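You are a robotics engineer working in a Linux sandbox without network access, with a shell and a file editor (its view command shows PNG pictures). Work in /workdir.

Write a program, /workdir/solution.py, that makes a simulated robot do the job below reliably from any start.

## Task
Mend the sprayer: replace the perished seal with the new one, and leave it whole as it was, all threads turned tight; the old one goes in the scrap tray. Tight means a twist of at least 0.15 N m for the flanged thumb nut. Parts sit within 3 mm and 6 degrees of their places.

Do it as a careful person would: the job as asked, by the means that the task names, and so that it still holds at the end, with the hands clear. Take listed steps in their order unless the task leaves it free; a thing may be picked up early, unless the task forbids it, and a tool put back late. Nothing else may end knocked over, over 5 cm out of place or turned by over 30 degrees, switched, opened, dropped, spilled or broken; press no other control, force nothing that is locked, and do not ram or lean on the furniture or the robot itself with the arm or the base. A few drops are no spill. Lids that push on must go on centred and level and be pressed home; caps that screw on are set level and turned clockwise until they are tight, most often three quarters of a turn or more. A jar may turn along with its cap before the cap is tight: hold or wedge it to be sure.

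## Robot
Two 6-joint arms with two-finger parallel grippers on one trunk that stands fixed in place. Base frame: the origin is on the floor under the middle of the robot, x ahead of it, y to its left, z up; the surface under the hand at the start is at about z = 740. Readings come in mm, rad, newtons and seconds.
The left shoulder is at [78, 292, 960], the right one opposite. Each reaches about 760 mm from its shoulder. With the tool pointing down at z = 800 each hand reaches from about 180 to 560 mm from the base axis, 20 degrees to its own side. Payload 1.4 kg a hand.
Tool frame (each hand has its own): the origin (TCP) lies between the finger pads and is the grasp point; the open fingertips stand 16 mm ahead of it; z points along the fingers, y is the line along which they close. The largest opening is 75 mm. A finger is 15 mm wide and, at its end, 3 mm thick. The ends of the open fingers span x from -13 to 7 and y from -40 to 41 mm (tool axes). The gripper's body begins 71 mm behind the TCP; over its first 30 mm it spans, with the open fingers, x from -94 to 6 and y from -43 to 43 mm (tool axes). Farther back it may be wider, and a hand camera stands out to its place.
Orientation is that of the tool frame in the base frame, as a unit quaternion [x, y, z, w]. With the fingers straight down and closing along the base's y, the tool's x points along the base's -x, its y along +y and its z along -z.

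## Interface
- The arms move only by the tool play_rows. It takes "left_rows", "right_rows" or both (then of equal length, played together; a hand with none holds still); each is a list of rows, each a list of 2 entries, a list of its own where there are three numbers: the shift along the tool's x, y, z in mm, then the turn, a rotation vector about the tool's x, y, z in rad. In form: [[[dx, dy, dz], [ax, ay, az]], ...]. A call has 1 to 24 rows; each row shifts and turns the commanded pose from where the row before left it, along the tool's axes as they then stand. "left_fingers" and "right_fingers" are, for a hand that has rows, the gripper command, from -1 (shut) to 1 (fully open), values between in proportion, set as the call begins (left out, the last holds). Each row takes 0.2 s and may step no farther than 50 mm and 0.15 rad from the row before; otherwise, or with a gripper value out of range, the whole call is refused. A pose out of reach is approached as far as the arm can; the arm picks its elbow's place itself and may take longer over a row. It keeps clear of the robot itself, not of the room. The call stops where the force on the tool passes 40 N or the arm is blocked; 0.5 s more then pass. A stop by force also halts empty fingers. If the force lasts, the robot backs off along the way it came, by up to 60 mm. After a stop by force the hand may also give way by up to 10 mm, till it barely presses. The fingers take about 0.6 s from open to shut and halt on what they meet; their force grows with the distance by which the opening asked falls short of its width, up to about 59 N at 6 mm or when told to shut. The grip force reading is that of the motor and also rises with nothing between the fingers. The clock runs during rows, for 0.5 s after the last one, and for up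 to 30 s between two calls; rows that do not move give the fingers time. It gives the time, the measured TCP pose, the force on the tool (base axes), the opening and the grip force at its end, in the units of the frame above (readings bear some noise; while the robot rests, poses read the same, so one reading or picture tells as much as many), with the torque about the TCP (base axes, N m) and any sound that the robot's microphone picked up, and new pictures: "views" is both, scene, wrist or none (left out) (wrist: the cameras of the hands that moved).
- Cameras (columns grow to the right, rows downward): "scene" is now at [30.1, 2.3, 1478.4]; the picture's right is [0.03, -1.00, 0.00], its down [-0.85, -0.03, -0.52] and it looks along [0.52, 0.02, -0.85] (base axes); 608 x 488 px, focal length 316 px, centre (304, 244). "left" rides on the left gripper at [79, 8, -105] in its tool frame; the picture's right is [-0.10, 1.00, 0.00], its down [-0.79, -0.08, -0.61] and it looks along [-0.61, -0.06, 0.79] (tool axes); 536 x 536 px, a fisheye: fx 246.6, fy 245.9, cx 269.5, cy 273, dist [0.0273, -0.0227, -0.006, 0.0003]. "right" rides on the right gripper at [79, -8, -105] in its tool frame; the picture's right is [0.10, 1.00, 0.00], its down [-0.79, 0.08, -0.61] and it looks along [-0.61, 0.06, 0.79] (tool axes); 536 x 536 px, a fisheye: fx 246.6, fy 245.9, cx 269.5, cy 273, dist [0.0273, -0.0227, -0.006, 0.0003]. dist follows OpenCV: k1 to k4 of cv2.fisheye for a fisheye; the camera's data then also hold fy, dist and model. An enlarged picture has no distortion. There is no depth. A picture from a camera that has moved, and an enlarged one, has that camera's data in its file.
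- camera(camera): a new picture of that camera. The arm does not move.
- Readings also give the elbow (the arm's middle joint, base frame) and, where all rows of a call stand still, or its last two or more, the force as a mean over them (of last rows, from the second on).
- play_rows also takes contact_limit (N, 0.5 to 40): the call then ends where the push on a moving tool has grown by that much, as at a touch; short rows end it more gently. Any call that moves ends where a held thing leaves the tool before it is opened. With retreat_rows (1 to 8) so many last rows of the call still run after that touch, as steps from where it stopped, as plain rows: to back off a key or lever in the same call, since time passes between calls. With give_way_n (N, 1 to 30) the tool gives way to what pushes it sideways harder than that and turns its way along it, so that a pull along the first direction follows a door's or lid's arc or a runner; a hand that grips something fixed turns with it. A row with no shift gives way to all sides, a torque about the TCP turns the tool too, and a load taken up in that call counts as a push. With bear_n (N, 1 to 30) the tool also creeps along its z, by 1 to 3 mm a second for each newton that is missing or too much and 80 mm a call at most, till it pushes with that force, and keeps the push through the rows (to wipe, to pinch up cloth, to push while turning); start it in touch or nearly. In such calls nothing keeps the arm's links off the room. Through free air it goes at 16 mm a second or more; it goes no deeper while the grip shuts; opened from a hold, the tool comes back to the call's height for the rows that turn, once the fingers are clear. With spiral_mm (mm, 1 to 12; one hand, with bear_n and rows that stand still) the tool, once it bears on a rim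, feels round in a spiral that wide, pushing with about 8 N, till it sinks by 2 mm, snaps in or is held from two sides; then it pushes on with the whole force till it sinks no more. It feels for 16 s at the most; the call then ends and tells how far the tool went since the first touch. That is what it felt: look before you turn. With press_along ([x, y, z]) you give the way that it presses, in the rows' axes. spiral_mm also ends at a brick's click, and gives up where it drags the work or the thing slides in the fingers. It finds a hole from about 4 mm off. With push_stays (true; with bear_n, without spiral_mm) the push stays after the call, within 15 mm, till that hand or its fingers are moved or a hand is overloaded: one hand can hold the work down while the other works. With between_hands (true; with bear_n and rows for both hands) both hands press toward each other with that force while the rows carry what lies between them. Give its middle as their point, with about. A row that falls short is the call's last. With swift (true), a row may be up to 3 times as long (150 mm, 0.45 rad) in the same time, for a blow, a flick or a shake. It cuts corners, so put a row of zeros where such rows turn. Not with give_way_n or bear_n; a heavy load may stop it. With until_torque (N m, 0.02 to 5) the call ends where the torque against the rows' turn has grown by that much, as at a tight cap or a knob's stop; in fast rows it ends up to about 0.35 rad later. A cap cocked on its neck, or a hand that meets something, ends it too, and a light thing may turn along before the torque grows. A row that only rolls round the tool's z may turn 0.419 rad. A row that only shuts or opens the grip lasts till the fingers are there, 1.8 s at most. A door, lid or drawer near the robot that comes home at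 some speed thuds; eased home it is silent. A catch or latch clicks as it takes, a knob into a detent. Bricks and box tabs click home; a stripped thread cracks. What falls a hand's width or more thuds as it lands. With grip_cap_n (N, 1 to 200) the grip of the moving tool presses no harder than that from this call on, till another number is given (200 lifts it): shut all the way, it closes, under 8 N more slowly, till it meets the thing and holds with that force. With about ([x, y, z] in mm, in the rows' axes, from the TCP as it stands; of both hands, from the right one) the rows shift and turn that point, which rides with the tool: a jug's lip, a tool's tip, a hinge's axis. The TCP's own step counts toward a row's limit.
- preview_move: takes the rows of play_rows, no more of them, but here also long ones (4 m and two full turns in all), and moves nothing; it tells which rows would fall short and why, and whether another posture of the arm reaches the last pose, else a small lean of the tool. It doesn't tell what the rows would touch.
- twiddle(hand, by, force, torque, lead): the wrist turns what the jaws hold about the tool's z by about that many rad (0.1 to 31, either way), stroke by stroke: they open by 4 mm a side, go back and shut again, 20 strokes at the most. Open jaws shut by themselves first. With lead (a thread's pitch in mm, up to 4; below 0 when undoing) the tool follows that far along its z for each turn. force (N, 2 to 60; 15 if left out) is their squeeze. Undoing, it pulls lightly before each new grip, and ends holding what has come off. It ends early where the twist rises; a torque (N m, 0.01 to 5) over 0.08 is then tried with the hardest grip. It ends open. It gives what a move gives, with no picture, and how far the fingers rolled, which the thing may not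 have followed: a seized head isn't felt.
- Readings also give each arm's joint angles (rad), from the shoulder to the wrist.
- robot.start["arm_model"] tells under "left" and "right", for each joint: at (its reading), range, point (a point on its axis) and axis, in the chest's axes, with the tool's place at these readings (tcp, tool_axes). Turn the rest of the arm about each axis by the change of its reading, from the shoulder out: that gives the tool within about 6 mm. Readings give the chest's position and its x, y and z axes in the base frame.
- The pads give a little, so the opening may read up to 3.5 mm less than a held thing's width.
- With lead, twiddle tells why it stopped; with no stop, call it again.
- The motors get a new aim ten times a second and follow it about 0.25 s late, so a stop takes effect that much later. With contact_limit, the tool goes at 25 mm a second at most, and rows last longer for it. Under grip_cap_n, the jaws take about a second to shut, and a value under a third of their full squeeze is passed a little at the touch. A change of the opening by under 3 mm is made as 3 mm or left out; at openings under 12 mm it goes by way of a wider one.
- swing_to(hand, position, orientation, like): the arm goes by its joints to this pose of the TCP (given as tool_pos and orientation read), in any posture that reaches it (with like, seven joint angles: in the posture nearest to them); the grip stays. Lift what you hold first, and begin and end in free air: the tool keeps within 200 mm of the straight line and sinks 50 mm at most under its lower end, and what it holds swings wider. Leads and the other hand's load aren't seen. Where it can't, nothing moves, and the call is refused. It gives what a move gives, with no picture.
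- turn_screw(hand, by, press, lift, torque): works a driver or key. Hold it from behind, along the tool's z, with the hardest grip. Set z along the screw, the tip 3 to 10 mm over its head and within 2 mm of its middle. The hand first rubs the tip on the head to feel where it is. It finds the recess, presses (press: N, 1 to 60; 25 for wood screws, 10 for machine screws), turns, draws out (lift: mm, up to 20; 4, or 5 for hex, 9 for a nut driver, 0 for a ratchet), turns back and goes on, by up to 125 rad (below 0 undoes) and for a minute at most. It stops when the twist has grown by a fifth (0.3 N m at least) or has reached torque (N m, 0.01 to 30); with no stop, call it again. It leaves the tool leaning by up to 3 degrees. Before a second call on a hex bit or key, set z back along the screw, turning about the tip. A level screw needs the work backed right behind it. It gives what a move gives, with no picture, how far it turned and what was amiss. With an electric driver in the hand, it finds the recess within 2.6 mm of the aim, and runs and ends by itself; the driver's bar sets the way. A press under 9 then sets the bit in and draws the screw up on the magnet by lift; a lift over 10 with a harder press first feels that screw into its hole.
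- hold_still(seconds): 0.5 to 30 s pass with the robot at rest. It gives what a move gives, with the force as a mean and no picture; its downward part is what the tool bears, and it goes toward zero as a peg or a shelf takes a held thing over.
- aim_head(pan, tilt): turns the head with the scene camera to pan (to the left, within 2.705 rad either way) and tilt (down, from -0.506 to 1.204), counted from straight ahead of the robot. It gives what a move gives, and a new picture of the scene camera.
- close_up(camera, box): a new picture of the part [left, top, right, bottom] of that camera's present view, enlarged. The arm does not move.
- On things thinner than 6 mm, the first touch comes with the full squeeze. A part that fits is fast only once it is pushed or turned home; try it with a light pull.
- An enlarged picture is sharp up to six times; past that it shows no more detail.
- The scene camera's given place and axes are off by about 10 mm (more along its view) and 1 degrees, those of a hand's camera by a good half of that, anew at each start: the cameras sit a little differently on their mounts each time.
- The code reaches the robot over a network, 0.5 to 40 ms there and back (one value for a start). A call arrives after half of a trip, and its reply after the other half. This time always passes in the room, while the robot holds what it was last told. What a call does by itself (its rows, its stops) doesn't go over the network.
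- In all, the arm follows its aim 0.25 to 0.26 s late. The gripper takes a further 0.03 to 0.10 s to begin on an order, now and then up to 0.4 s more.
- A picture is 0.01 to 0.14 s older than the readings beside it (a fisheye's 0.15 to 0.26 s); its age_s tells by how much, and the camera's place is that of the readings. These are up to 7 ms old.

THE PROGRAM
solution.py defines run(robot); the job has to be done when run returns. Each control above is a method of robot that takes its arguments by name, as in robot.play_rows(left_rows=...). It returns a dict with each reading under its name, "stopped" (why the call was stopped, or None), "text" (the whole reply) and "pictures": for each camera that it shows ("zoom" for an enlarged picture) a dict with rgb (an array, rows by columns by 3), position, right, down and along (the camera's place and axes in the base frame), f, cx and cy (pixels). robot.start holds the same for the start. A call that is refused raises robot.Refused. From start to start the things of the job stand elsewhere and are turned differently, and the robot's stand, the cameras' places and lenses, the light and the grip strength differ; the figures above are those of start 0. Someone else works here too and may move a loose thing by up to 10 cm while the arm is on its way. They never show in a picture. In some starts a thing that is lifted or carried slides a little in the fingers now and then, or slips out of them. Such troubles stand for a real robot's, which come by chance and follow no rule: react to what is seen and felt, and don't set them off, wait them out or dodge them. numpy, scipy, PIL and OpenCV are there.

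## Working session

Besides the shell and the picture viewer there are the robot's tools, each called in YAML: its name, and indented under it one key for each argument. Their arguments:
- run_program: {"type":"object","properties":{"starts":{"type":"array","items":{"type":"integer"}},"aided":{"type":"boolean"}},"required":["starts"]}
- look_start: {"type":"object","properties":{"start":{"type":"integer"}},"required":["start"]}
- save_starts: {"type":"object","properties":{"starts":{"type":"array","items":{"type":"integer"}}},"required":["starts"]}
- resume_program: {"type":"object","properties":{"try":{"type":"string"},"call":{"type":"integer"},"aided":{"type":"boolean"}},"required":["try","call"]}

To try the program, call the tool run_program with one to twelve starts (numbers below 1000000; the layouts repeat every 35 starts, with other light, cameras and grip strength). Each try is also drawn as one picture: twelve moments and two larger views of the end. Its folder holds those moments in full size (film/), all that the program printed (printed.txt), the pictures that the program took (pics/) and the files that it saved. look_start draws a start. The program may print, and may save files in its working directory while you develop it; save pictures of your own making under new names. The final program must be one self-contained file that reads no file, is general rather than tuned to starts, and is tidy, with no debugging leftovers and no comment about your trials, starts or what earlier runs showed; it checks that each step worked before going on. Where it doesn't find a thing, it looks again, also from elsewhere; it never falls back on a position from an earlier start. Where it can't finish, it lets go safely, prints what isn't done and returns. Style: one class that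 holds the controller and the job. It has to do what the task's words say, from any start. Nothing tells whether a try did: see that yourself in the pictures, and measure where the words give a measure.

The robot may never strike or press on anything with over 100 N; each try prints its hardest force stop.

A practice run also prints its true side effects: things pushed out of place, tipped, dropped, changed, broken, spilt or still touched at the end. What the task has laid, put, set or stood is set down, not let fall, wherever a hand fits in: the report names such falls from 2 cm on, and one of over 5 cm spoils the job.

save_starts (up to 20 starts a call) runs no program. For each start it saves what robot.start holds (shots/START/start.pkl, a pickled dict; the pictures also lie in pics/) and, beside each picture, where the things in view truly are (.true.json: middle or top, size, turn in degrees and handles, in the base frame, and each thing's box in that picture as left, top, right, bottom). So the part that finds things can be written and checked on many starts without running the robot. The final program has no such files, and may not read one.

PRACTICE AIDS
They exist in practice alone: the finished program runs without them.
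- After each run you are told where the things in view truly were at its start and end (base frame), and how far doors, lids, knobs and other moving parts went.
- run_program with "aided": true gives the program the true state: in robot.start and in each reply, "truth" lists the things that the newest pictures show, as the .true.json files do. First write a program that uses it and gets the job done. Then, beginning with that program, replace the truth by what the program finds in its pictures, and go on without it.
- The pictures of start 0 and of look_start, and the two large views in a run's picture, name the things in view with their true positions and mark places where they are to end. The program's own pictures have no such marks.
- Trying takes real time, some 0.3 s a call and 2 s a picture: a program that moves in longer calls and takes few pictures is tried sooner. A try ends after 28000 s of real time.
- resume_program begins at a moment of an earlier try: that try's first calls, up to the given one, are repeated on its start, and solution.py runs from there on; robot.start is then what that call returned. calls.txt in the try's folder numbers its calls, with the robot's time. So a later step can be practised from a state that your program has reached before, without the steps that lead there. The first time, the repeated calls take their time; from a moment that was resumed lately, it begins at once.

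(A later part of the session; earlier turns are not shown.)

run_program:
  starts: [9]
  aided: true

```text
start 9: the program ran to its end; ended at 0 s after 4 calls; force stops 0; side effects: none; picture: runs/003_start9/film.png
truly, at the start (base frame, mm): new seal middle [367.0, 326.0, 753.0], turned -49.0 degrees; gauze strainer middle [415.0, 111.0, 838.0], turned -90.0 degrees; spray face middle [415.0, 111.0, 854.0], turned -90.0 degrees; bumper ring middle [415.0, 111.0, 859.0], turned -90.0 degrees; flanged thumb nut middle [415.0, 111.0, 874.0], turned -90.0 degrees; perished seal middle [415.0, 111.0, 827.0], turned -90.0 degrees; scrap tray top [392.0, -126.0, 744.0], turned 71.0 degrees; scrap tray middle [392.0, -126.0, 755.0], turned -109.0 degrees; green water glass middle [452.0, -584.0, 784.0], turned 90.0 degrees; yellow spares board middle [394.0, 366.0, 744.0], turned -72.0 degrees; spray valve stand middle [415.0, 90.0, 809.0], turned -90.0 degrees; red coffee beaker middle [550.0, -584.0, 782.0], turned 90.0 degrees; red coffee beaker middle [452.0, -664.0, 782.0], turned 90.0 degrees; amber water glass middle [648.0, -584.0, 781.0], turned 90.0 degrees; white drip tray middle [550.0, -664.0, 746.0], turned -90.0 degrees
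truly, at the end (base frame, mm): new seal middle [367.0, 326.0, 753.0], turned -49.0 degrees; gauze strainer middle [415.0, 111.0, 838.0], turned -90.0 degrees; spray face middle [415.0, 111.0, 854.0], turned -90.0 degrees; bumper ring middle [415.0, 111.0, 859.0], turned -90.0 degrees; flanged thumb nut middle [415.0, 111.0, 874.0], turned -90.0 degrees; perished seal middle [415.0, 111.0, 827.0], turned -90.0 degrees; scrap tray top [392.0, -126.0, 744.0], turned 71.0 degrees; scrap tray middle [392.0, -126.0, 755.0], turned -109.0 degrees; green water glass middle [452.0, -584.0, 784.0], turned 90.0 degrees; yellow spares board middle [394.0, 366.0, 744.0], turned -72.0 degrees; spray valve stand middle [415.0, 90.0, 809.0], turned -90.0 degrees; red coffee beaker middle [550.0, -584.0, 782.0], turned 90.0 degrees; red coffee beaker middle [452.0, -664.0, 782.0], turned 90.0 degrees; amber water glass middle [648.0, -584.0, 781.0], turned 90.0 degrees; white drip tray middle [550.0, -664.0, 746.0], turned -90.0 degrees
3.38 times; it has an f, cx and cy of its own
{'position': array([  25.7,    4.1, 1474.3]), 'right': array([ 0.0579, -0.9983,  0.    ]), 'down': array([-0.8787, -0.051 , -0.4746]), 'along': array([ 0.4738,  0.0275, -0.8802]), 'f': 809.9, 'cx': 300.6, 'cy': 620.6, 'age_s': 0.026} (488, 608, 3)
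{'position': array([ 218.7,  268.7, 1124.1]), 'right': array([0.0972, 0.9952, 0.0077]), 'down': array([ 0.7844, -0.0812,  0.6149]), 'along': array([ 0.6126, -0.0537, -0.7885]), 'f': 1242.0, 'cx': 428.4, 'cy': 120.5, 'age_s': 0.181} (536, 536, 3)
```

```bash
cd /workdir; ls -R runs/003_start9; cat runs/003_start9/calls.txt; python3 -c "
from PIL import Image
import glob
f=sorted(glob.glob('runs/003_start9/pics/*zoom*.png'))
print(f)
W=Image.new('RGB',(1216,1072))
for i,x in enumerate(f): W.paste(Image.open(x),((i%2)*608,(i//2)*536))
W.save('pics/a.png')"
```

```text
runs/003_start9:
calls.txt
film
film.png
pics
printed.txt
solution.py

runs/003_start9/film:
00_0s.png
01_0s.png
02_0s.png
03_0s.png
04_0s.png
05_0s.png
06_0s.png
07_0s.png
08_0s.png
09_0s.png
10_0s.png
11_0s.png

runs/003_start9/pics:
000_left.json
000_left.png
000_right.json
000_right.png
000_scene.json
000_scene.png
001_zoom.json
001_zoom.png
002_zoom.json
002_zoom.png
003_zoom.json
003_zoom.png
004_zoom.json
004_zoom.png
1 0.0 s close_up
2 0.1 s close_up
3 0.1 s close_up
4 0.1 s close_up
['runs/003_start9/pics/001_zoom.png', 'runs/003_start9/pics/002_zoom.png', 'runs/003_start9/pics/003_zoom.png', 'runs/003_start9/pics/004_zoom.png']
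```

View /workdir/pics/a.png

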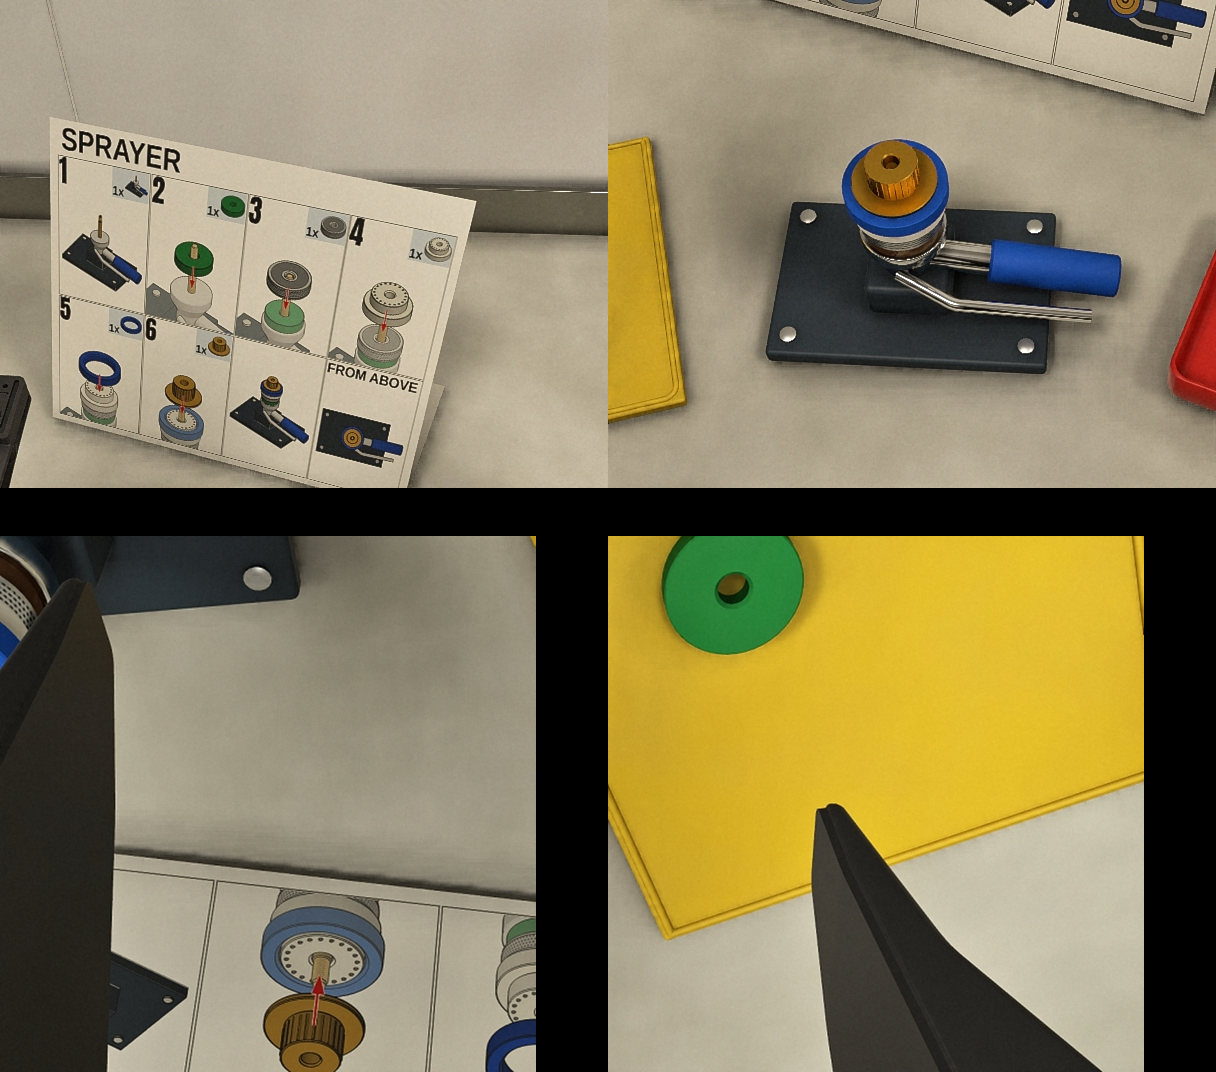

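```bash
cd /workdir; cat > solution.py <<'E'
import numpy as np
from PIL import Image
def run(robot):
    # zoom px -> scene px : x = 215+u/3.38 (approx)
    for b in ([228,100,298,156],[280,115,350,171],[225,145,295,201],[280,150,350,206],[255,200,305,240]):
        r=robot.close_up(camera='scene', box=b)
    print(r['text'])
E
cat > mont.py <<'E'
import sys,glob
from PIL import Image
def mont(files,out,cols=3,scale=1.0):
    ims=[Image.open(f).convert('RGB') for f in files]
    w=max(i.width for i in ims); h=max(i.height for i in ims)
    rows=(len(ims)+cols-1)//cols
    W=Image.new('RGB',(w*cols,h*rows))
    for k,i in enumerate(ims): W.paste(i,((k%cols)*w,(k//cols)*h))
    if scale!=1: W=W.resize((int(W.width*scale),int(W.height*scale)),Image.LANCZOS)
    W.save(out)
if __name__=='__main__':
    cols=int(sys.argv[1]); sc=float(sys.argv[2])
    print(sys.argv[3:])
    mont(sys.argv[3:],'pics/a.png',cols,sc)
E
```

```text
(no output)
```

run_program:
  starts: [9]
  aided: true

```text
start 9: the program ran to its end; ended at 0 s after 5 calls; force stops 0; side effects: none; picture: runs/004_start9/film.png
truly, at the start (base frame, mm): new seal middle [367.0, 326.0, 753.0], turned -49.0 degrees; gauze strainer middle [415.0, 111.0, 838.0], turned -90.0 degrees; spray face middle [415.0, 111.0, 854.0], turned -90.0 degrees; bumper ring middle [415.0, 111.0, 859.0], turned -90.0 degrees; flanged thumb nut middle [415.0, 111.0, 874.0], turned -90.0 degrees; perished seal middle [415.0, 111.0, 827.0], turned -90.0 degrees; scrap tray top [392.0, -126.0, 744.0], turned 71.0 degrees; scrap tray middle [392.0, -126.0, 755.0], turned -109.0 degrees; green water glass middle [452.0, -584.0, 784.0], turned 90.0 degrees; yellow spares board middle [394.0, 366.0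, 744.0], turned -72.0 degrees; spray valve stand middle [415.0, 90.0, 809.0], turned -90.0 degrees; red coffee beaker middle [550.0, -584.0, 782.0], turned 90.0 degrees; red coffee beaker middle [452.0, -664.0, 782.0], turned 90.0 degrees; amber water glass middle [648.0, -584.0, 781.0], turned 90.0 degrees; white drip tray middle [550.0, -664.0, 746.0], turned -90.0 degrees
truly, at the end (base frame, mm): new seal middle [367.0, 326.0, 753.0], turned -49.0 degrees; gauze strainer middle [415.0, 111.0, 838.0], turned -90.0 degrees; spray face middle [415.0, 111.0, 854.0], turned -90.0 degrees; bumper ring middle [415.0, 111.0, 859.0], turned -90.0 degrees; flanged thumb nut middle [415.0, 111.0, 874.0], turned -90.0 degrees; perished seal middle [415.0, 111.0, 827.0], turned -90.0 degrees; scrap tray top [392.0, -126.0, 744.0], turned 71.0 degrees; scrap tray middle [392.0, -126.0, 755.0], turned -109.0 degrees; green water glass middle [452.0, -584.0, 784.0], turned 90.0 degrees; yellow spares board middle [394.0, 366.0, 744.0], turned -72.0 degrees; spray valve stand middle [415.0, 90.0, 809.0], turned -90.0 degrees; red coffee beaker middle [550.0, -584.0, 782.0], turned 90.0 degrees; red coffee beaker middle [452.0, -664.0, 782.0], turned 90.0 degrees; amber water glass middle [648.0, -584.0, 781.0], turned 90.0 degrees; white drip tray middle [550.0, -664.0, 746.0], turned -90.0 degrees
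12.16 times; it has an f, cx and cy of its own
```

```bash
cd /workdir; d=$(ls -d runs/* | tail -1); python3 mont.py 3 1 $d/pics/*zoom.png
```

```text
['runs/004_start9/pics/001_zoom.png', 'runs/004_start9/pics/002_zoom.png', 'runs/004_start9/pics/003_zoom.png', 'runs/004_start9/pics/004_zoom.png', 'runs/004_start9/pics/005_zoom.png']
```

View /workdir/pics/a.png

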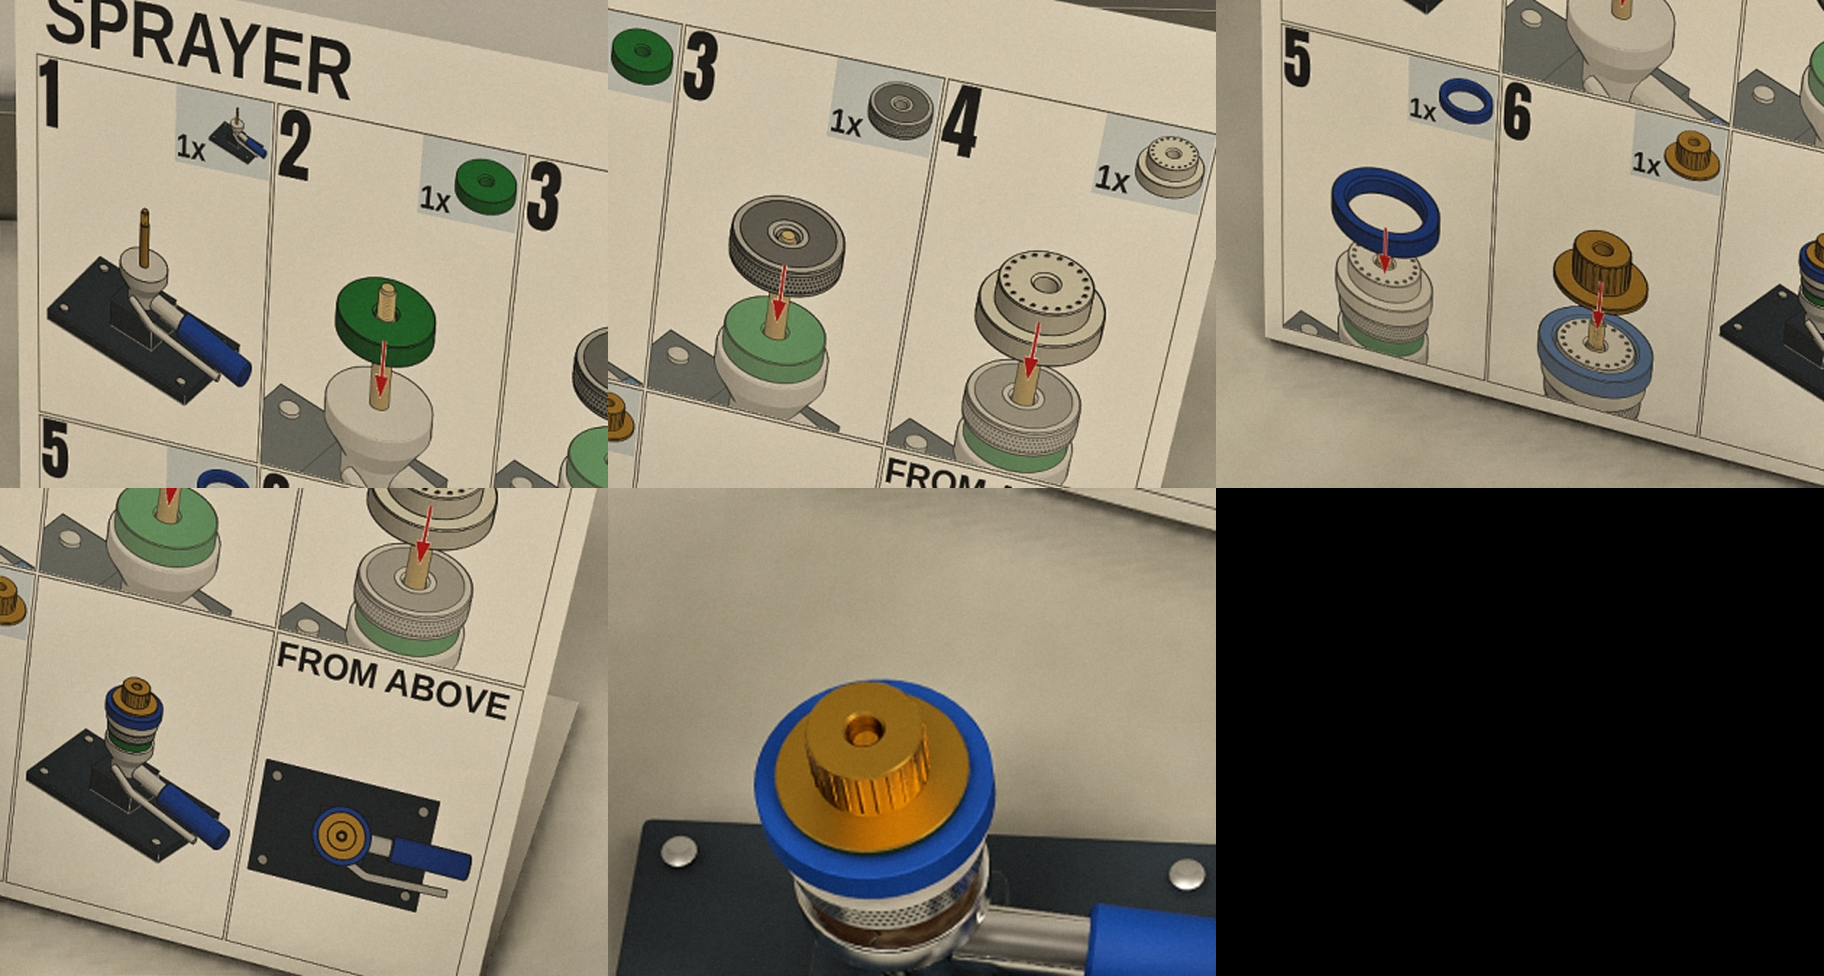

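```bash
cd /workdir; cat > kin.py <<'E'
import numpy as np
from scipy.spatial.transform import Rotation as Rot
J=[0,1,3,4,5,6]
class Arm:
    def __init__(s,m,chest=(0,0,960.)):
        s.at=np.array(m['at'])[J]; s.rng=np.array(m['range'])[J]
        s.pt=np.array(m['point'])[J]+chest; s.ax=np.array(m['axis'])[J]
        s.ax/=np.linalg.norm(s.ax,axis=1)[:,None]
        s.tcp=np.array(m['tcp'])+chest
        u,_,v=np.linalg.svd(np.array(m['tool_axes']).T); s.R0=u@v
    def fk(s,q,jac=False):
        R=np.eye(3); t=np.zeros(3); A=[];P=[]
        for i in range(6):
            A.append(R@s.ax[i]); P.append(R@s.pt[i]+t)
            Ri=Rot.from_rotvec(s.ax[i]*(q[i]-s.at[i])).as_matrix()
            t=t+R@(s.pt[i]-Ri@s.pt[i]); R=R@Ri
        p=R@s.tcp+t
        if not jac: return p,R@s.R0
        A=np.array(A);P=np.array(P)
        return p,R@s.R0,np.vstack([np.cross(A,p-P).T,A.T])
    def ik(s,p,R,q0=None,it=60):
        q=s.at.copy() if q0 is None else np.array(q0,float)
        for _ in range(it):
            pp,RR,Jm=s.fk(q,True)
            e=np.r_[p-pp,200*Rot.from_matrix(R@RR.T).as_rotvec()]
            if np.linalg.norm(e)<0.01: break
            Jm[3:]*=200
            dq=np.linalg.solve(Jm.T@Jm+25*np.eye(6),Jm.T@e)
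            dq*=min(1,0.3/np.abs(dq).max())
            q=np.clip(q+dq,s.rng[:,0],s.rng[:,1])
        return q,np.linalg.norm(e)
def pose(az,tilt):
    """az: heading of tool -x (away from camera); tilt: fingers lean toward az"""
    return Rot.from_euler('z',az).as_matrix()@Rot.from_euler('y',-tilt).as_matrix()@np.diag([-1.,1,-1])
E
cat > t.py <<'E'
import pickle,numpy as np
from kin import *
np.set_printoptions(precision=2,suppress=True,linewidth=150)
st=pickle.load(open('shots/0/start.pkl','rb'))
L=Arm(st['arm_model']['left']); Rr=Arm(st['arm_model']['right'])
print(pose(0,0.3))
for arm,name,sh in((L,'L',(60,300)),(Rr,'R',(60,-300))):
  for xy in [(365,11),(365,111),(415,161),(415,-39),(465,-39),(465,61),(465,161),(515,61),(515,111)]:
    az=np.arctan2(xy[1]-sh[1],xy[0]-sh[0]); out=[]
    for z in(760,830,875,920):
        best=None
        for t in range(0,90,2):
            q,e=arm.ik(np.array([*xy,z]),pose(az,np.radians(t)))
            if e<0.5 and q[2]>0.5: best=t;break
        out.append((best,q[[1,2,3]]))
    print(name,xy,int(np.hypot(xy[0]-sh[0],xy[1]-sh[1])),out)
for s in range(0,35,5):
    st=pickle.load(open(f'shots/{s}/start.pkl','rb')); print(st['chest position'],st['head pan, tilt'],st['pictures']['scene']['f'],st['pictures']['left']['f'],st['pictures']['left']['cx'],st['pictures']['left']['cy'],st['pictures']['right']['f'])
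E
python3 t.py | sed 's/array//g'
```

```text
[[-0.96  0.    0.3 ]
 [ 0.    1.    0.  ]
 [-0.3   0.   -0.96]]
L (365, 11) 420 [(0, ([0.97, 1.3 , 0.88])), (0, ([0.86, 1.2 , 1.08])), (0, ([0.82, 1.09, 1.23])), (0, ([0.82, 0.91, 1.41]))]
L (365, 111) 358 [(0, ([0.76, 1.7 , 0.69])), (0, ([0.62, 1.62, 0.9 ])), (0, ([0.56, 1.53, 1.06])), (0, ([0.52, 1.4 , 1.22]))]
L (415, 161) 381 [(0, ([0.83, 1.56, 0.75])), (0, ([0.7 , 1.48, 0.96])), (0, ([0.65, 1.39, 1.11])), (0, ([0.62, 1.25, 1.27]))]
L (415, -39) 490 [(2, ([1.32, 0.59, 1.2 ])), (4, ([1.2 , 0.54, 1.33])), (8, ([1.06, 0.63, 1.31])), (12, ([0.97, 0.62, 1.34]))]
L (465, -39) 528 [(10, ([1.35, 0.51, 1.11])), (14, ([1.15, 0.65, 1.11])), (16, ([1.1 , 0.57, 1.2 ])), (20, ([1.  , 0.58, 1.21]))]
L (465, 61) 470 [(0, ([1.21, 0.8 , 1.12])), (0, ([1.16, 0.63, 1.35])), (2, ([1.11, 0.54, 1.45])), (6, ([1.02, 0.52, 1.49]))]
L (465, 161) 428 [(0, ([1.  , 1.23, 0.91])), (0, ([0.89, 1.14, 1.11])), (0, ([0.86, 1.01, 1.27])), (0, ([0.87, 0.82, 1.45]))]
L (515, 61) 513 [(8, ([1.29, 0.64, 1.07])), (10, ([1.18, 0.59, 1.21])), (14, ([1.04, 0.67, 1.18])), (18, ([0.94, 0.68, 1.2 ]))]
L (515, 111) 492 [(2, ([1.34, 0.55, 1.22])), (6, ([1.13, 0.67, 1.23])), (8, ([1.08, 0.59, 1.33])), (12, ([0.99, 0.59, 1.36]))]
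R (365, 11) 435 [(0, ([1.03, 1.17, 0.94])), (0, ([0.93, 1.07, 1.14])), (0, ([0.9 , 0.94, 1.3 ])), (0, ([0.93, 0.72, 1.5 ]))]
R (365, 111) 511 [(8, ([1.27, 0.68, 1.05])), (10, ([1.15, 0.63, 1.19])), (12, ([1.11, 0.54, 1.28])), (16, ([1.01, 0.55, 1.3 ]))]
R (415, 161) 581 [(24, ([1.3 , 0.64, 0.78])), (26, ([1.18, 0.62, 0.89])), (28, ([1.12, 0.56, 0.97])), (32, ([1.01, 0.61, 0.96]))]
R (415, -39) 440 [(0, ([1.05, 1.13, 0.96])), (0, ([0.96, 1.02, 1.17])), (0, ([0.94, 0.88, 1.33])), (0, ([0.97, 0.64, 1.53]))]
R (465, -39) 481 [(0, ([1.31, 0.61, 1.22])), (2, ([1.2 , 0.55, 1.36])), (6, ([1.06, 0.64, 1.34])), (10, ([0.97, 0.63, 1.37]))]
R (465, 61) 542 [(14, ([1.32, 0.57, 1.  ])), (16, ([1.21, 0.52, 1.13])), (20, ([1.07, 0.63, 1.09])), (24, ([0.97, 0.65, 1.1 ]))]
R (465, 161) 613 [(32, ([1.31, 0.67, 0.61])), (34, ([1.18, 0.67, 0.71])), (36, ([1.11, 0.63, 0.77])), (38, ([1.09, 0.5 , 0.88]))]
R (515, 61) 580 [(24, ([1.29, 0.66, 0.77])), (26, ([1.17, 0.64, 0.88])), (28, ([1.11, 0.58, 0.96])), (32, ([1.  , 0.63, 0.95]))]
R (515, 111) 613 [(32, ([1.3 , 0.68, 0.6 ])), (34, ([1.17, 0.68, 0.7 ])), (36, ([1.1 , 0.64, 0.77])), (38, ([1.08, 0.52, 0.88]))]
[0.1, 0.0, 959.9] [0.03, 1.021] 315.9 246.6 269.5 273.0 246.6
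[0.1, -0.2, 960.0] [-0.051, 1.051] 255.0 246.6 269.5 273.0 246.6
[0.1, -0.2, 960.0] [0.03, 1.0] 259.8 246.6 269.5 273.0 246.6
[-0.0, -0.1, 960.0] [0.175, 1.044] 230.6 246.6 269.5 273.0 246.6
[0.0, 0.1, 960.0] [-0.016, 1.033] 237.1 246.6 269.5 273.0 246.6
[-0.0, -0.2, 960.0] [0.209, 1.096] 281.7 246.6 269.5 273.0 246.6
[-0.0, -0.1, 959.9] [0.136, 0.99] 291.5 246.6 269.5 273.0 246.6
```

```bash
cd /workdir; cat > base.py <<'E'
import numpy as np, pickle, os
from scipy.spatial.transform import Rotation as Rot
np.set_printoptions(precision=2,suppress=True,linewidth=170)
SH={'left':np.array([60,300.]),'right':np.array([60,-300.])}
def pose(az,tilt):
    return Rot.from_euler('z',az).as_matrix()@Rot.from_euler('y',-tilt).as_matrix()@np.diag([-1.,1,-1])
class Bot:
    def __init__(s,robot):
        s.r=robot; s.last=robot.start; s.log=[]
        s.cmd={h:s.meas(h) for h in SH}
    def meas(s,h):
        return np.array(s.last[h+'_tool_pos'],float),Rot.from_quat(s.last[h+'_orientation']).as_matrix()
    def call(s,name,tag='',**kw):
        r=getattr(s.r,name)(**kw)
        if 'left_tool_pos' in r: s.last=r
        s.log.append(dict(name=name,tag=tag,kw=kw,reply={k:v for k,v in r.items()},cmd=dict(s.cmd),last={k:v for k,v in s.last.items() if k!='pictures'}))
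        return r
    def save(s): pickle.dump(s.log,open('log.pkl','wb'))
    def go(s,h,p,R=None,step=30,turn=0.12,still=0,fingers=None,tag='',**kw):
        p0,R0=s.cmd[h]; p=np.array(p,float); R=R0 if R is None else R
        w=Rot.from_matrix(R0.T@R).as_rotvec()
        n=max(1,int(np.ceil(max(np.linalg.norm(p-p0)/step,np.linalg.norm(w)/turn))))
        rows=[];Rk=R0
        for k in range(n):
            rows.append([list(map(float,Rk.T@(p-p0)/n)),list(map(float,w/n))]); Rk=Rk@Rot.from_rotvec(w/n).as_matrix()
        rows+=[[[0,0,0],[0,0,0]]]*still
        s.cmd[h]=(p,R)
        if fingers is not None: kw[h+'_fingers']=fingers
        for i in range(0,len(rows),24):
            r=s.call('play_rows',tag=tag,**{h+'_rows':rows[i:i+24]},**kw)
            if r['stopped']: print('STOP',r['stopped']); break
        s.show(h,tag)
        return r
    def show(s,h,tag=''):
        p,R=s.meas(h); pc,Rc=s.cmd[h]
        print(tag,'t',s.last['time_s'],'pos',p,'err',p-pc,'rot',np.degrees(Rot.from_matrix(R@Rc.T).as_rotvec()),'F',s.last[h+'_force'],'T',s.last[h+'_ft_torque'],'w',s.last[h+'_grip_width'],s.last[h+'_grasp_force'])
    def truth(s,name):
        for l in [x['reply'] for x in s.log[::-1]]+[s.r.start]:
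            t=l.get('truth') or []
            if isinstance(t,dict): t=t.get('things',[])
            for x in t:
                if x['name']==name and 'centre' in x: return np.array(x['centre'])
def proj(c,P):
    d=np.asarray(P,float)-c['position']; x,y,z=d@np.array(c['right']),d@np.array(c['down']),d@np.array(c['along'])
    if 'dist' not in c: return np.stack([c['cx']+c['f']*x/z,c['cy']+c['f']*y/z],-1)
    r=np.hypot(x,y); t=np.arctan2(r,z); k=c['dist']; td=t*(1+k[0]*t**2+k[1]*t**4+k[2]*t**6+k[3]*t**8)
    return np.stack([c['cx']+c['f']*x*td/r,c['cy']+c['fy']*y*td/r],-1)
E
cat > e1.py <<'E'
def run(robot):
    b=Bot(robot); print(os.getcwd(), os.listdir('.'))
    print(type(robot.start['truth']), robot.start['truth'][:1])
    N=b.truth('flanged thumb nut')
    b.go('right',[300,-330,1000],tag='r')
    h='left'; az=np.arctan2(*(N[:2]-SH[h])[::-1]); R=pose(az,np.radians(25))
    r=b.go(h,N+[0,0,70],R,tag='above',views='wrist'); print(r['text'])
    print(b.call('preview_move',left_rows=[[[0,0,0],[0,0,0]]])['text'])
    b.go(h,b.cmd[h][0],tag='still',still=3)
    b.go(h,b.cmd[h][0],tag='still',still=3)
    def zoom(P,half=50):
        c=b.call('camera',camera=h)['pictures'][h]; u,v=proj(c,P)
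        r=b.call('close_up',camera=h,box=[int(u-half),int(v-half),int(u+half),int(v+half)])
    zoom(N-[0,0,20])
    for ax in range(3):
        for d in [1]*8+[-1]*16+[1]*8:
            p=b.cmd[h][0].copy(); p[ax]+=d*1.5
            b.go(h,p,tag=f'ax{ax} {d}')
    b.go(h,N+[0,0,30],R,tag='near'); zoom(N-[0,0,20],70)
    b.go(h,N+[0,0,30],pose(az,np.radians(45)),tag='near'); zoom(N-[0,0,20],70)
    b.go(h,N+[0,0,30],pose(az,np.radians(60)),tag='near'); zoom(N-[0,0,20],70)
    b.save()
E
cat base.py e1.py > solution.py
```

```text
(no output)
```

run_program:
  starts: [0]
  aided: true

```text
start 0: the program ran to its end; ended at 82 s after 112 calls; force stops 0; side effects: none; picture: runs/005_start0/film.png
truly, at the start (base frame, mm): new seal middle [433.0, 291.0, 753.0], turned -33.0 degrees; gauze strainer middle [465.0, 111.0, 838.0], turned -90.0 degrees; spray face middle [465.0, 111.0, 854.0], turned -90.0 degrees; bumper ring middle [465.0, 111.0, 859.0], turned -90.0 degrees; flanged thumb nut middle [465.0, 111.0, 874.0], turned -90.0 degrees; perished seal middle [465.0, 111.0, 827.0], turned -90.0 degrees; scrap tray top [465.0, -210.0, 744.0], turned 67.0 degrees; spray valve stand middle [465.0, 90.0, 809.0], turned -90.0 degrees; yellow spares board middle [420.0, 322.0, 744.0], turned -91.0 degrees; scrap tray middle [465.0, -210.0, 755.0], turned -113.0 degrees
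truly, at the end (base frame, mm): new seal middle [433.0, 291.0, 753.0], turned -33.0 degrees; gauze strainer middle [465.0, 111.0, 838.0], turned -90.0 degrees; spray face middle [465.0, 111.0, 854.0], turned -90.0 degrees; bumper ring middle [465.0, 111.0, 859.0], turned -90.0 degrees; flanged thumb nut middle [465.0, 111.0, 874.0], turned -90.0 degrees; perished seal middle [465.0, 111.0, 827.0], turned -90.0 degrees; scrap tray top [465.0, -210.0, 744.0], turned 67.0 degrees; spray valve stand middle [465.0, 90.0, 809.0], turned -90.0 degrees; yellow spares board middle [420.0, 322.0, 744.0], turned -91.0 degrees; leaflet middle [771.0, 33.0, 873.0], turned -84.0 degrees; scrap tray middle [465.0, -210.0, 755.0], turned -113.0 degrees; green water glass middle [502.0, -584.0, 784.0], turned 90.0 degrees; red coffee beaker middle [502.0, -664.0, 782.0], turned 90.0 degrees; red coffee beaker middle [600.0, -584.0, 782.0], turned 90.0 degrees
x2 -1 t 66.9 pos [464.5 110.3 940.4] err [-0.5 -0.7 -2.1] rot [0.28 0.45 0.2 ] F [1.5, -0.9, 1.0] T [0.0, 0.01, 0.01] w 75.0 0.1
ax2 -1 t 67.7 pos [465.  109.9 940.3] err [ 0.  -1.1 -0.7] rot [0.23 0.24 0.21] F [1.5, -1.9, 1.1] T [0.02, 0.02, -0.02] w 75.0 0.0
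ax2 -1 t 68.4 pos [463.8 110.3 937.7] err [-1.2 -0.7 -1.8] rot [0.28 0.45 0.2 ] F [1.7, -0.4, 0.7] T [0.03, 0.04, -0.01] w 75.0 0.0
ax2 -1 t 69.1 pos [464.4 110.3 936.6] err [-0.6 -0.7 -1.4] rot [0.25 0.34 0.21] F [1.3, -0.3, 0.1] T [0.01, 0.01, 0.05] w 75.0 0.0
ax2 -1 t 69.9 pos [464.8 110.  936.7] err [-0.2 -1.   0.2] rot [0.23 0.24 0.21] F [1.4, -1.0, 0.6] T [0.02, 0.04, -0.01] w 75.0 0.0
ax2 -1 t 70.6 pos [464.7 110.4 934.4] err [-0.3 -0.6 -0.6] rot [0.23 0.24 0.21] F [2.1, -1.2, 0.5] T [0.06, 0.02, 0.03] w 75.0 0.0
ax2 -1 t 71.3 pos [464.9 110.4 933.7] err [-0.1 -0.6  0.2] rot [0.21 0.13 0.22] F [1.1, -1.0, 0.9] T [0.06, 0.01, 0.02] w 75.0 0.0
ax2 -1 t 72.1 pos [464.6 110.3 932. ] err [-0.4 -0.7  0. ] rot [0.21 0.13 0.22] F [0.5, -0.9, -0.6] T [0.07, 0.04, -0.01] w 75.0 0.1
ax2 1 t 72.8 pos [464.7 110.5 932.1] err [-0.3 -0.5 -1.4] rot [0.21 0.13 0.22] F [0.9, -0.7, 0.3] T [0.0, 0.03, 0.02] w 75.0 0.2
ax2 1 t 73.5 pos [464.6 110.3 932.1] err [-0.4 -0.7 -2.9] rot [0.21 0.13 0.22] F [0.1, -1.3, 0.6] T [0.04, 0.01, 0.01] w 75.0 0.1
ax2 1 t 74.3 pos [464.6 110.3 932.1] err [-0.4 -0.7 -4.4] rot [0.21 0.13 0.22] F [-0.7, -0.3, -0.9] T [0.03, -0.02, -0.02] w 75.0 0.1
ax2 1 t 75.0 pos [463.8 110.9 932.1] err [-1.2 -0.1 -5.9] rot [0.3  0.45 0.09] F [-0.5, 0.1, -0.5] T [-0.02, -0.01, -0.03] w 75.0 0.1
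ax2 1 t 75.7 pos [463.5 110.9 933.1] err [-1.5 -0.1 -6.4] rot [0.3  0.45 0.09] F [-0.6, 0.0, -0.2] T [-0.03, -0.04, 0.02] w 75.0 0.0
ax2 1 t 76.5 pos [463.7 110.5 935.5] err [-1.3 -0.5 -5.5] rot [0.3  0.45 0.09] F [-3.2, 0.7, -0.6] T [0.0, -0.1, -0.01] w 75.0 0.0
ax2 1 t 77.2 pos [464.1 110.9 936.7] err [-0.9 -0.1 -5.8] rot [0.3  0.45 0.09] F [0.0, 0.0, -1.7] T [-0.01, -0.01, 0.0] w 75.0 0.1
ax2 1 t 78.0 pos [463.7 111.  937.5] err [-1.3  0.  -6.5] rot [0.33 0.58 0.11] F [-0.8, -0.4, -1.3] T [-0.01, -0.01, -0.01] w 75.0 0.1
near t 78.9 pos [466.  109.4 911.4] err [ 1.  -1.6  7.4] rot [-0.22 -0.75  0.16] F [-0.4, 0.0, 1.3] T [-0.02, 0.02, -0.01] w 75.0 0.1
near t 80.1 pos [464.7 110.2 901. ] err [-0.3 -0.8 -3. ] rot [0.19 0.44 0.06] F [2.2, -1.0, -0.3] T [0.01, 0.08, 0.0] w 75.0 0.1
near t 81.5 pos [464.6 110.2 901.3] err [-0.4 -0.8 -2.7] rot [0.16 0.53 0.23] F [1.0, -0.8, 1.0] T [0.05, 0.04, 0.03] w 75.0 0.0
```

```bash
cd /workdir; d=$(ls -d runs/* | tail -1); cut -c1-150 $d/printed.txt | grep -v '^ax[12]' | head -90; ls $d $d/pics;  python3 mont.py 4 0.85 $d/pics/*zoom.png $(ls $d/pics/*left.png | tail -4)
```

```text
/workdir/runs/005_start0 ['.link', 'solution.py', 'printed.txt', 'pics']
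<class 'list'> [{'name': 'new seal', 'centre': [433.0, 291.0, 753.0], 'size': [45.0, 45.0, 10.0], 'yaw': -33.0, 'tilt': 0, 'foot_top_z': [748.0, 758.0
r t 2.4 pos [ 295.4 -330.9 1000.2] err [-4.6 -0.9  0.2] rot [-0.46  0.34 -0.12] F [-1.6, 0.6, -0.9] T [0.0, -0.01, 0.0] w 75.0 0.0
above t 4.5 pos [460.8 113.9 944.1] err [-4.2  2.9  0.1] rot [0.27 0.37 0.69] F [-1.5, 0.4, 0.1] T [0.04, 0.04, -0.01] w 75.0 0.1
time_s: 4.5
left_tool_pos: [460.8, 113.9, 944.1]
left_orientation: [0.206, 0.955, -0.044, 0.208]
left_force: [-1.5, 0.4, 0.1]
left_ft_torque: [0.04, 0.04, -0.01]
left_grip_width: 75.0
left_grasp_force: 0.1
left_joint angles: [0.436, 0.433, 0.0, 1.45, 0.831, 1.576, 0.009]
left_elbow: [179.0, 245.0, 1199.9]
right_tool_pos: [295.6, -330.9, 1000.0]
right_orientation: [0.0, 1.0, -0.004, -0.001]
right_force: [-0.7, -1.0, 0.5]
right_ft_torque: [0.0, 0.02, -0.04]
right_grip_width: 75.0
right_grasp_force: 0.1
right_joint angles: [-0.105, 0.037, 0.0, 1.709, 1.396, 1.578, -0.106]
right_elbow: [90.0, -303.0, 1224.0]
left joints allow a turn about the tool's z of: [2.094, -2.094]
chest position: [0.1, 0.0, 959.9]
chest axes: [[1.0, 0.0, 0.0], [0.0, 1.0, 0.0], [0.0, 0.0, 1.0]]
head pan, tilt: [0.03, 1.021]
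every row is in reach
still t 5.9 pos [460.8 113.9 944.1] err [-4.2  2.9  0.1] rot [0.27 0.37 0.69] F [-2.6, -0.1, -0.3] T [-0.01, 0.03, 0.01] w 75.0 0.0
still t 7.2 pos [460.8 113.9 944.1] err [-4.2  2.9  0.1] rot [0.27 0.37 0.69] F [-1.7, 1.3, -0.5] T [-0.01, -0.02, 0.02] w 75.0 0.0
ax0 1 t 8.0 pos [463.2 113.4 944.3] err [-3.3  2.4  0.3] rot [0.19 0.38 0.56] F [-3.3, 1.7, -1.6] T [-0.02, -0.03, 0.02] w 75.0 0.0
ax0 1 t 8.7 pos [465.7 112.3 944.7] err [-2.3  1.3  0.7] rot [0.13 0.14 0.55] F [-2.8, 0.7, -0.2] T [-0.01, -0.02, 0.02] w 75.0 0.0
ax0 1 t 9.5 pos [467.3 112.2 945. ] err [-2.2  1.2  1. ] rot [ 0.09 -0.08  0.56] F [-2.7, 0.6, -1.1] T [0.01, 0.0, 0.02] w 75.0 0.0
ax0 1 t 10.2 pos [469.4 111.7 945.7] err [-1.6  0.7  1.7] rot [-0.02 -0.17  0.43] F [-2.9, 0.2, -0.9] T [-0.03, -0.05, 0.02] w 75.0 0.0
ax0 1 t 10.9 pos [471.  111.2 945.8] err [-1.5  0.2  1.8] rot [-0.05 -0.3   0.41] F [-1.4, 0.2, -0.1] T [0.03, -0.01, 0.01] w 75.0 0.0
ax0 1 t 11.7 pos [472.2 110.7 946.1] err [-1.8 -0.3  2.1] rot [-0.05 -0.3   0.41] F [-2.9, 0.2, -0.9] T [-0.01, -0.07, 0.03] w 75.0 0.1
ax0 1 t 12.4 pos [473.8 110.  946.1] err [-1.7 -1.   2.1] rot [-0.05 -0.3   0.41] F [-1.1, 1.0, 0.0] T [0.03, -0.03, -0.04] w 75.0 0.1
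ax0 1 t 13.1 pos [475.  109.6 945.9] err [-2.  -1.4  1.9] rot [-0.03 -0.31  0.3 ] F [-1.9, 0.4, -0.1] T [-0.02, -0.01, 0.01] w 75.0 0.2
ax0 -1 t 13.9 pos [474.9 109.6 946. ] err [-0.6 -1.4  2. ] rot [-0.03 -0.31  0.3 ] F [0.1, -0.1, -0.3] T [0.0, 0.0, 0.03] w 75.0 0.1
ax0 -1 t 14.7 pos [474.8 109.1 946.3] err [ 0.8 -1.9  2.3] rot [-0.05 -0.41  0.31] F [1.8, -0.5, 0.7] T [0.04, 0.0, 0.01] w 75.0 0.0
ax0 -1 t 15.4 pos [473.9 109.9 945.1] err [ 1.4 -1.1  1.1] rot [ 0.02 -0.09  0.29] F [1.7, -0.1, 0.7] T [-0.02, -0.03, 0.02] w 75.0 0.1
ax0 -1 t 16.2 pos [471.4 110.4 941.9] err [ 0.4 -0.6 -2.1] rot [0.25 0.34 0.21] F [1.6, -0.4, 0.4] T [0.03, 0.01, 0.01] w 75.0 0.1
ax0 -1 t 16.9 pos [470.  111.  940.2] err [ 0.5  0.  -3.8] rot [0.47 0.67 0.13] F [1.5, -1.8, 0.7] T [-0.01, 0.03, 0.0] w 75.0 0.0
ax0 -1 t 17.6 pos [468.3 111.4 939.8] err [ 0.3  0.4 -4.2] rot [0.49 0.78 0.13] F [2.3, -0.6, -0.3] T [-0.01, 0.0, 0.0] w 75.0 0.1
ax0 -1 t 18.4 pos [466.3 111.6 939.4] err [-0.2  0.6 -4.6] rot [0.51 0.89 0.12] F [1.7, -0.4, 0.5] T [0.04, -0.02, 0.0] w 75.0 0.0
ax0 -1 t 19.1 pos [464.7 112.1 939.5] err [-0.3  1.1 -4.5] rot [0.54 0.88 0.01] F [2.6, -1.1, -0.1] T [0.0, 0.02, 0.0] w 75.0 0.1
ax0 -1 t 19.8 pos [463.3 112.4 940.1] err [-0.2  1.4 -3.9] rot [0.49 0.78 0.13] F [1.3, 0.3, 0.2] T [0.02, -0.01, -0.01] w 75.0 0.0
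ax0 -1 t 20.6 pos [462.  112.8 940. ] err [ 0.   1.8 -4. ] rot [0.51 0.89 0.12] F [3.3, -1.3, 0.6] T [-0.01, 0.01, 0.01] w 75.0 0.0
ax0 -1 t 21.3 pos [460.8 113.4 940.8] err [ 0.3  2.4 -3.2] rot [0.51 0.89 0.12] F [2.1, -1.2, 0.1] T [0.0, 0.0, -0.01] w 75.0 0.0
ax0 -1 t 22.0 pos [459.7 112.4 940.4] err [ 0.7  1.4 -3.6] rot [0.49 0.78 0.13] F [1.0, -0.2, 0.7] T [0.03, 0.03, 0.02] w 75.0 0.0
ax0 -1 t 22.8 pos [458.  112.6 940.1] err [ 0.5  1.6 -3.9] rot [0.41 0.91 0.1 ] F [2.2, -1.4, 0.3] T [-0.01, 0.02, -0.04] w 75.0 0.1
ax0 -1 t 23.5 pos [456.8 113.  940.4] err [ 0.8  2.  -3.6] rot [0.38 0.8  0.1 ] F [2.9, -1.6, 1.0] T [0.0, 0.03, -0.03] w 75.0 0.0
ax0 -1 t 24.2 pos [455.6 113.2 940.4] err [ 1.1  2.2 -3.6] rot [0.38 0.8  0.1 ] F [2.7, -0.2, 0.1] T [0.0, -0.02, 0.0] w 75.0 0.1
ax0 -1 t 25.0 pos [454.1 113.4 940.2] err [ 1.1  2.4 -3.8] rot [0.38 0.8  0.1 ] F [2.0, -0.8, -0.5] T [-0.03, 0.08, -0.02] w 75.0 0.1
ax0 1 t 25.7 pos [454.  113.  940.1] err [-0.5  2.  -3.9] rot [0.41 0.91 0.1 ] F [0.3, -0.3, -0.2] T [0.01, 0.0, 0.0] w 75.0 0.1
ax0 1 t 26.4 pos [454.2 113.4 940.1] err [-1.8  2.4 -3.9] rot [0.38 0.91 0.2 ] F [-0.2, 0.6, -0.7] T [0.0, -0.01, -0.05] w 75.0 0.0
ax0 1 t 27.2 pos [454.4 113.6 940.2] err [-3.1  2.6 -3.8] rot [0.25 0.83 0.19] F [-1.3, 0.4, -1.5] T [0.01, 0.02, -0.01] w 75.0 0.0
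ax0 1 t 27.9 pos [456.9 112.5 943.1] err [-2.1  1.5 -0.9] rot [0.04 0.39 0.16] F [-1.1, 1.4, -0.3] T [0.0, -0.03, 0.02] w 75.0 0.1
ax0 1 t 28.6 pos [458.  111.9 944.5] err [-2.5  0.9  0.5] rot [-0.01  0.17  0.17] F [-2.2, 0.2, -0.5] T [-0.01, -0.01, 0.03] w 75.0 0.0
ax0 1 t 29.4 pos [460.1 111.7 945.8] err [-1.9  0.7  1.8] rot [-0.09 -0.06  0.27] F [-1.7, 0.6, -0.4] T [0.05, -0.02, 0.01] w 75.0 0.1
ax0 1 t 30.1 pos [462.1 111.4 945.3] err [-1.4  0.4  1.3] rot [-0.09 -0.06  0.27] F [-1.8, 1.0, 0.4] T [-0.01, -0.02, 0.0] w 75.0 0.2
ax0 1 t 30.9 pos [463.8 110.9 945.9] err [-1.2 -0.1  1.9] rot [-0.27 -0.25  0.36] F [-2.3, 0.5, -0.8] T [0.0, 0.0, 0.04] w 75.0 0.0
near t 78.9 pos [466.  109.4 911.4] err [ 1.  -1.6  7.4] rot [-0.22 -0.75  0.16] F [-0.4, 0.0, 1.3] T [-0.02, 0.02, -0.01] w 75.0 0.1
near t 80.1 pos [464.7 110.2 901. ] err [-0.3 -0.8 -3. ] rot [0.19 0.44 0.06] F [2.2, -1.0, -0.3] T [0.01, 0.08, 0.0] w 75.0 0.1
near t 81.5 pos [464.6 110.2 901.3] err [-0.4 -0.8 -2.7] rot [0.16 0.53 0.23] F [1.0, -0.8, 1.0] T [0.05, 0.04, 0.03] w 75.0 0.0
runs/005_start0:
calls.txt
film
film.png
log.pkl
pics
printed.txt
solution.py

runs/005_start0/pics:
000_left.json
000_left.png
000_right.json
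000_right.png
000_scene.json
000_scene.png
002_left.json
002_left.png
007_left.json
007_left.png
008_zoom.json
008_zoom.png
120_left.json
120_left.png
121_zoom.json
121_zoom.png
123_left.json
123_left.png
124_zoom.json
124_zoom.png
126_left.json
126_left.png
127_zoom.json
127_zoom.png
['runs/005_start0/pics/008_zoom.png', 'runs/005_start0/pics/121_zoom.png', 'runs/005_start0/pics/124_zoom.png', 'runs/005_start0/pics/127_zoom.png', 'runs/005_start0/pics/007_left.png', 'runs/005_start0/pics/120_left.png', 'runs/005_start0/pics/123_left.png', 'runs/005_start0/pics/126_left.png']
```

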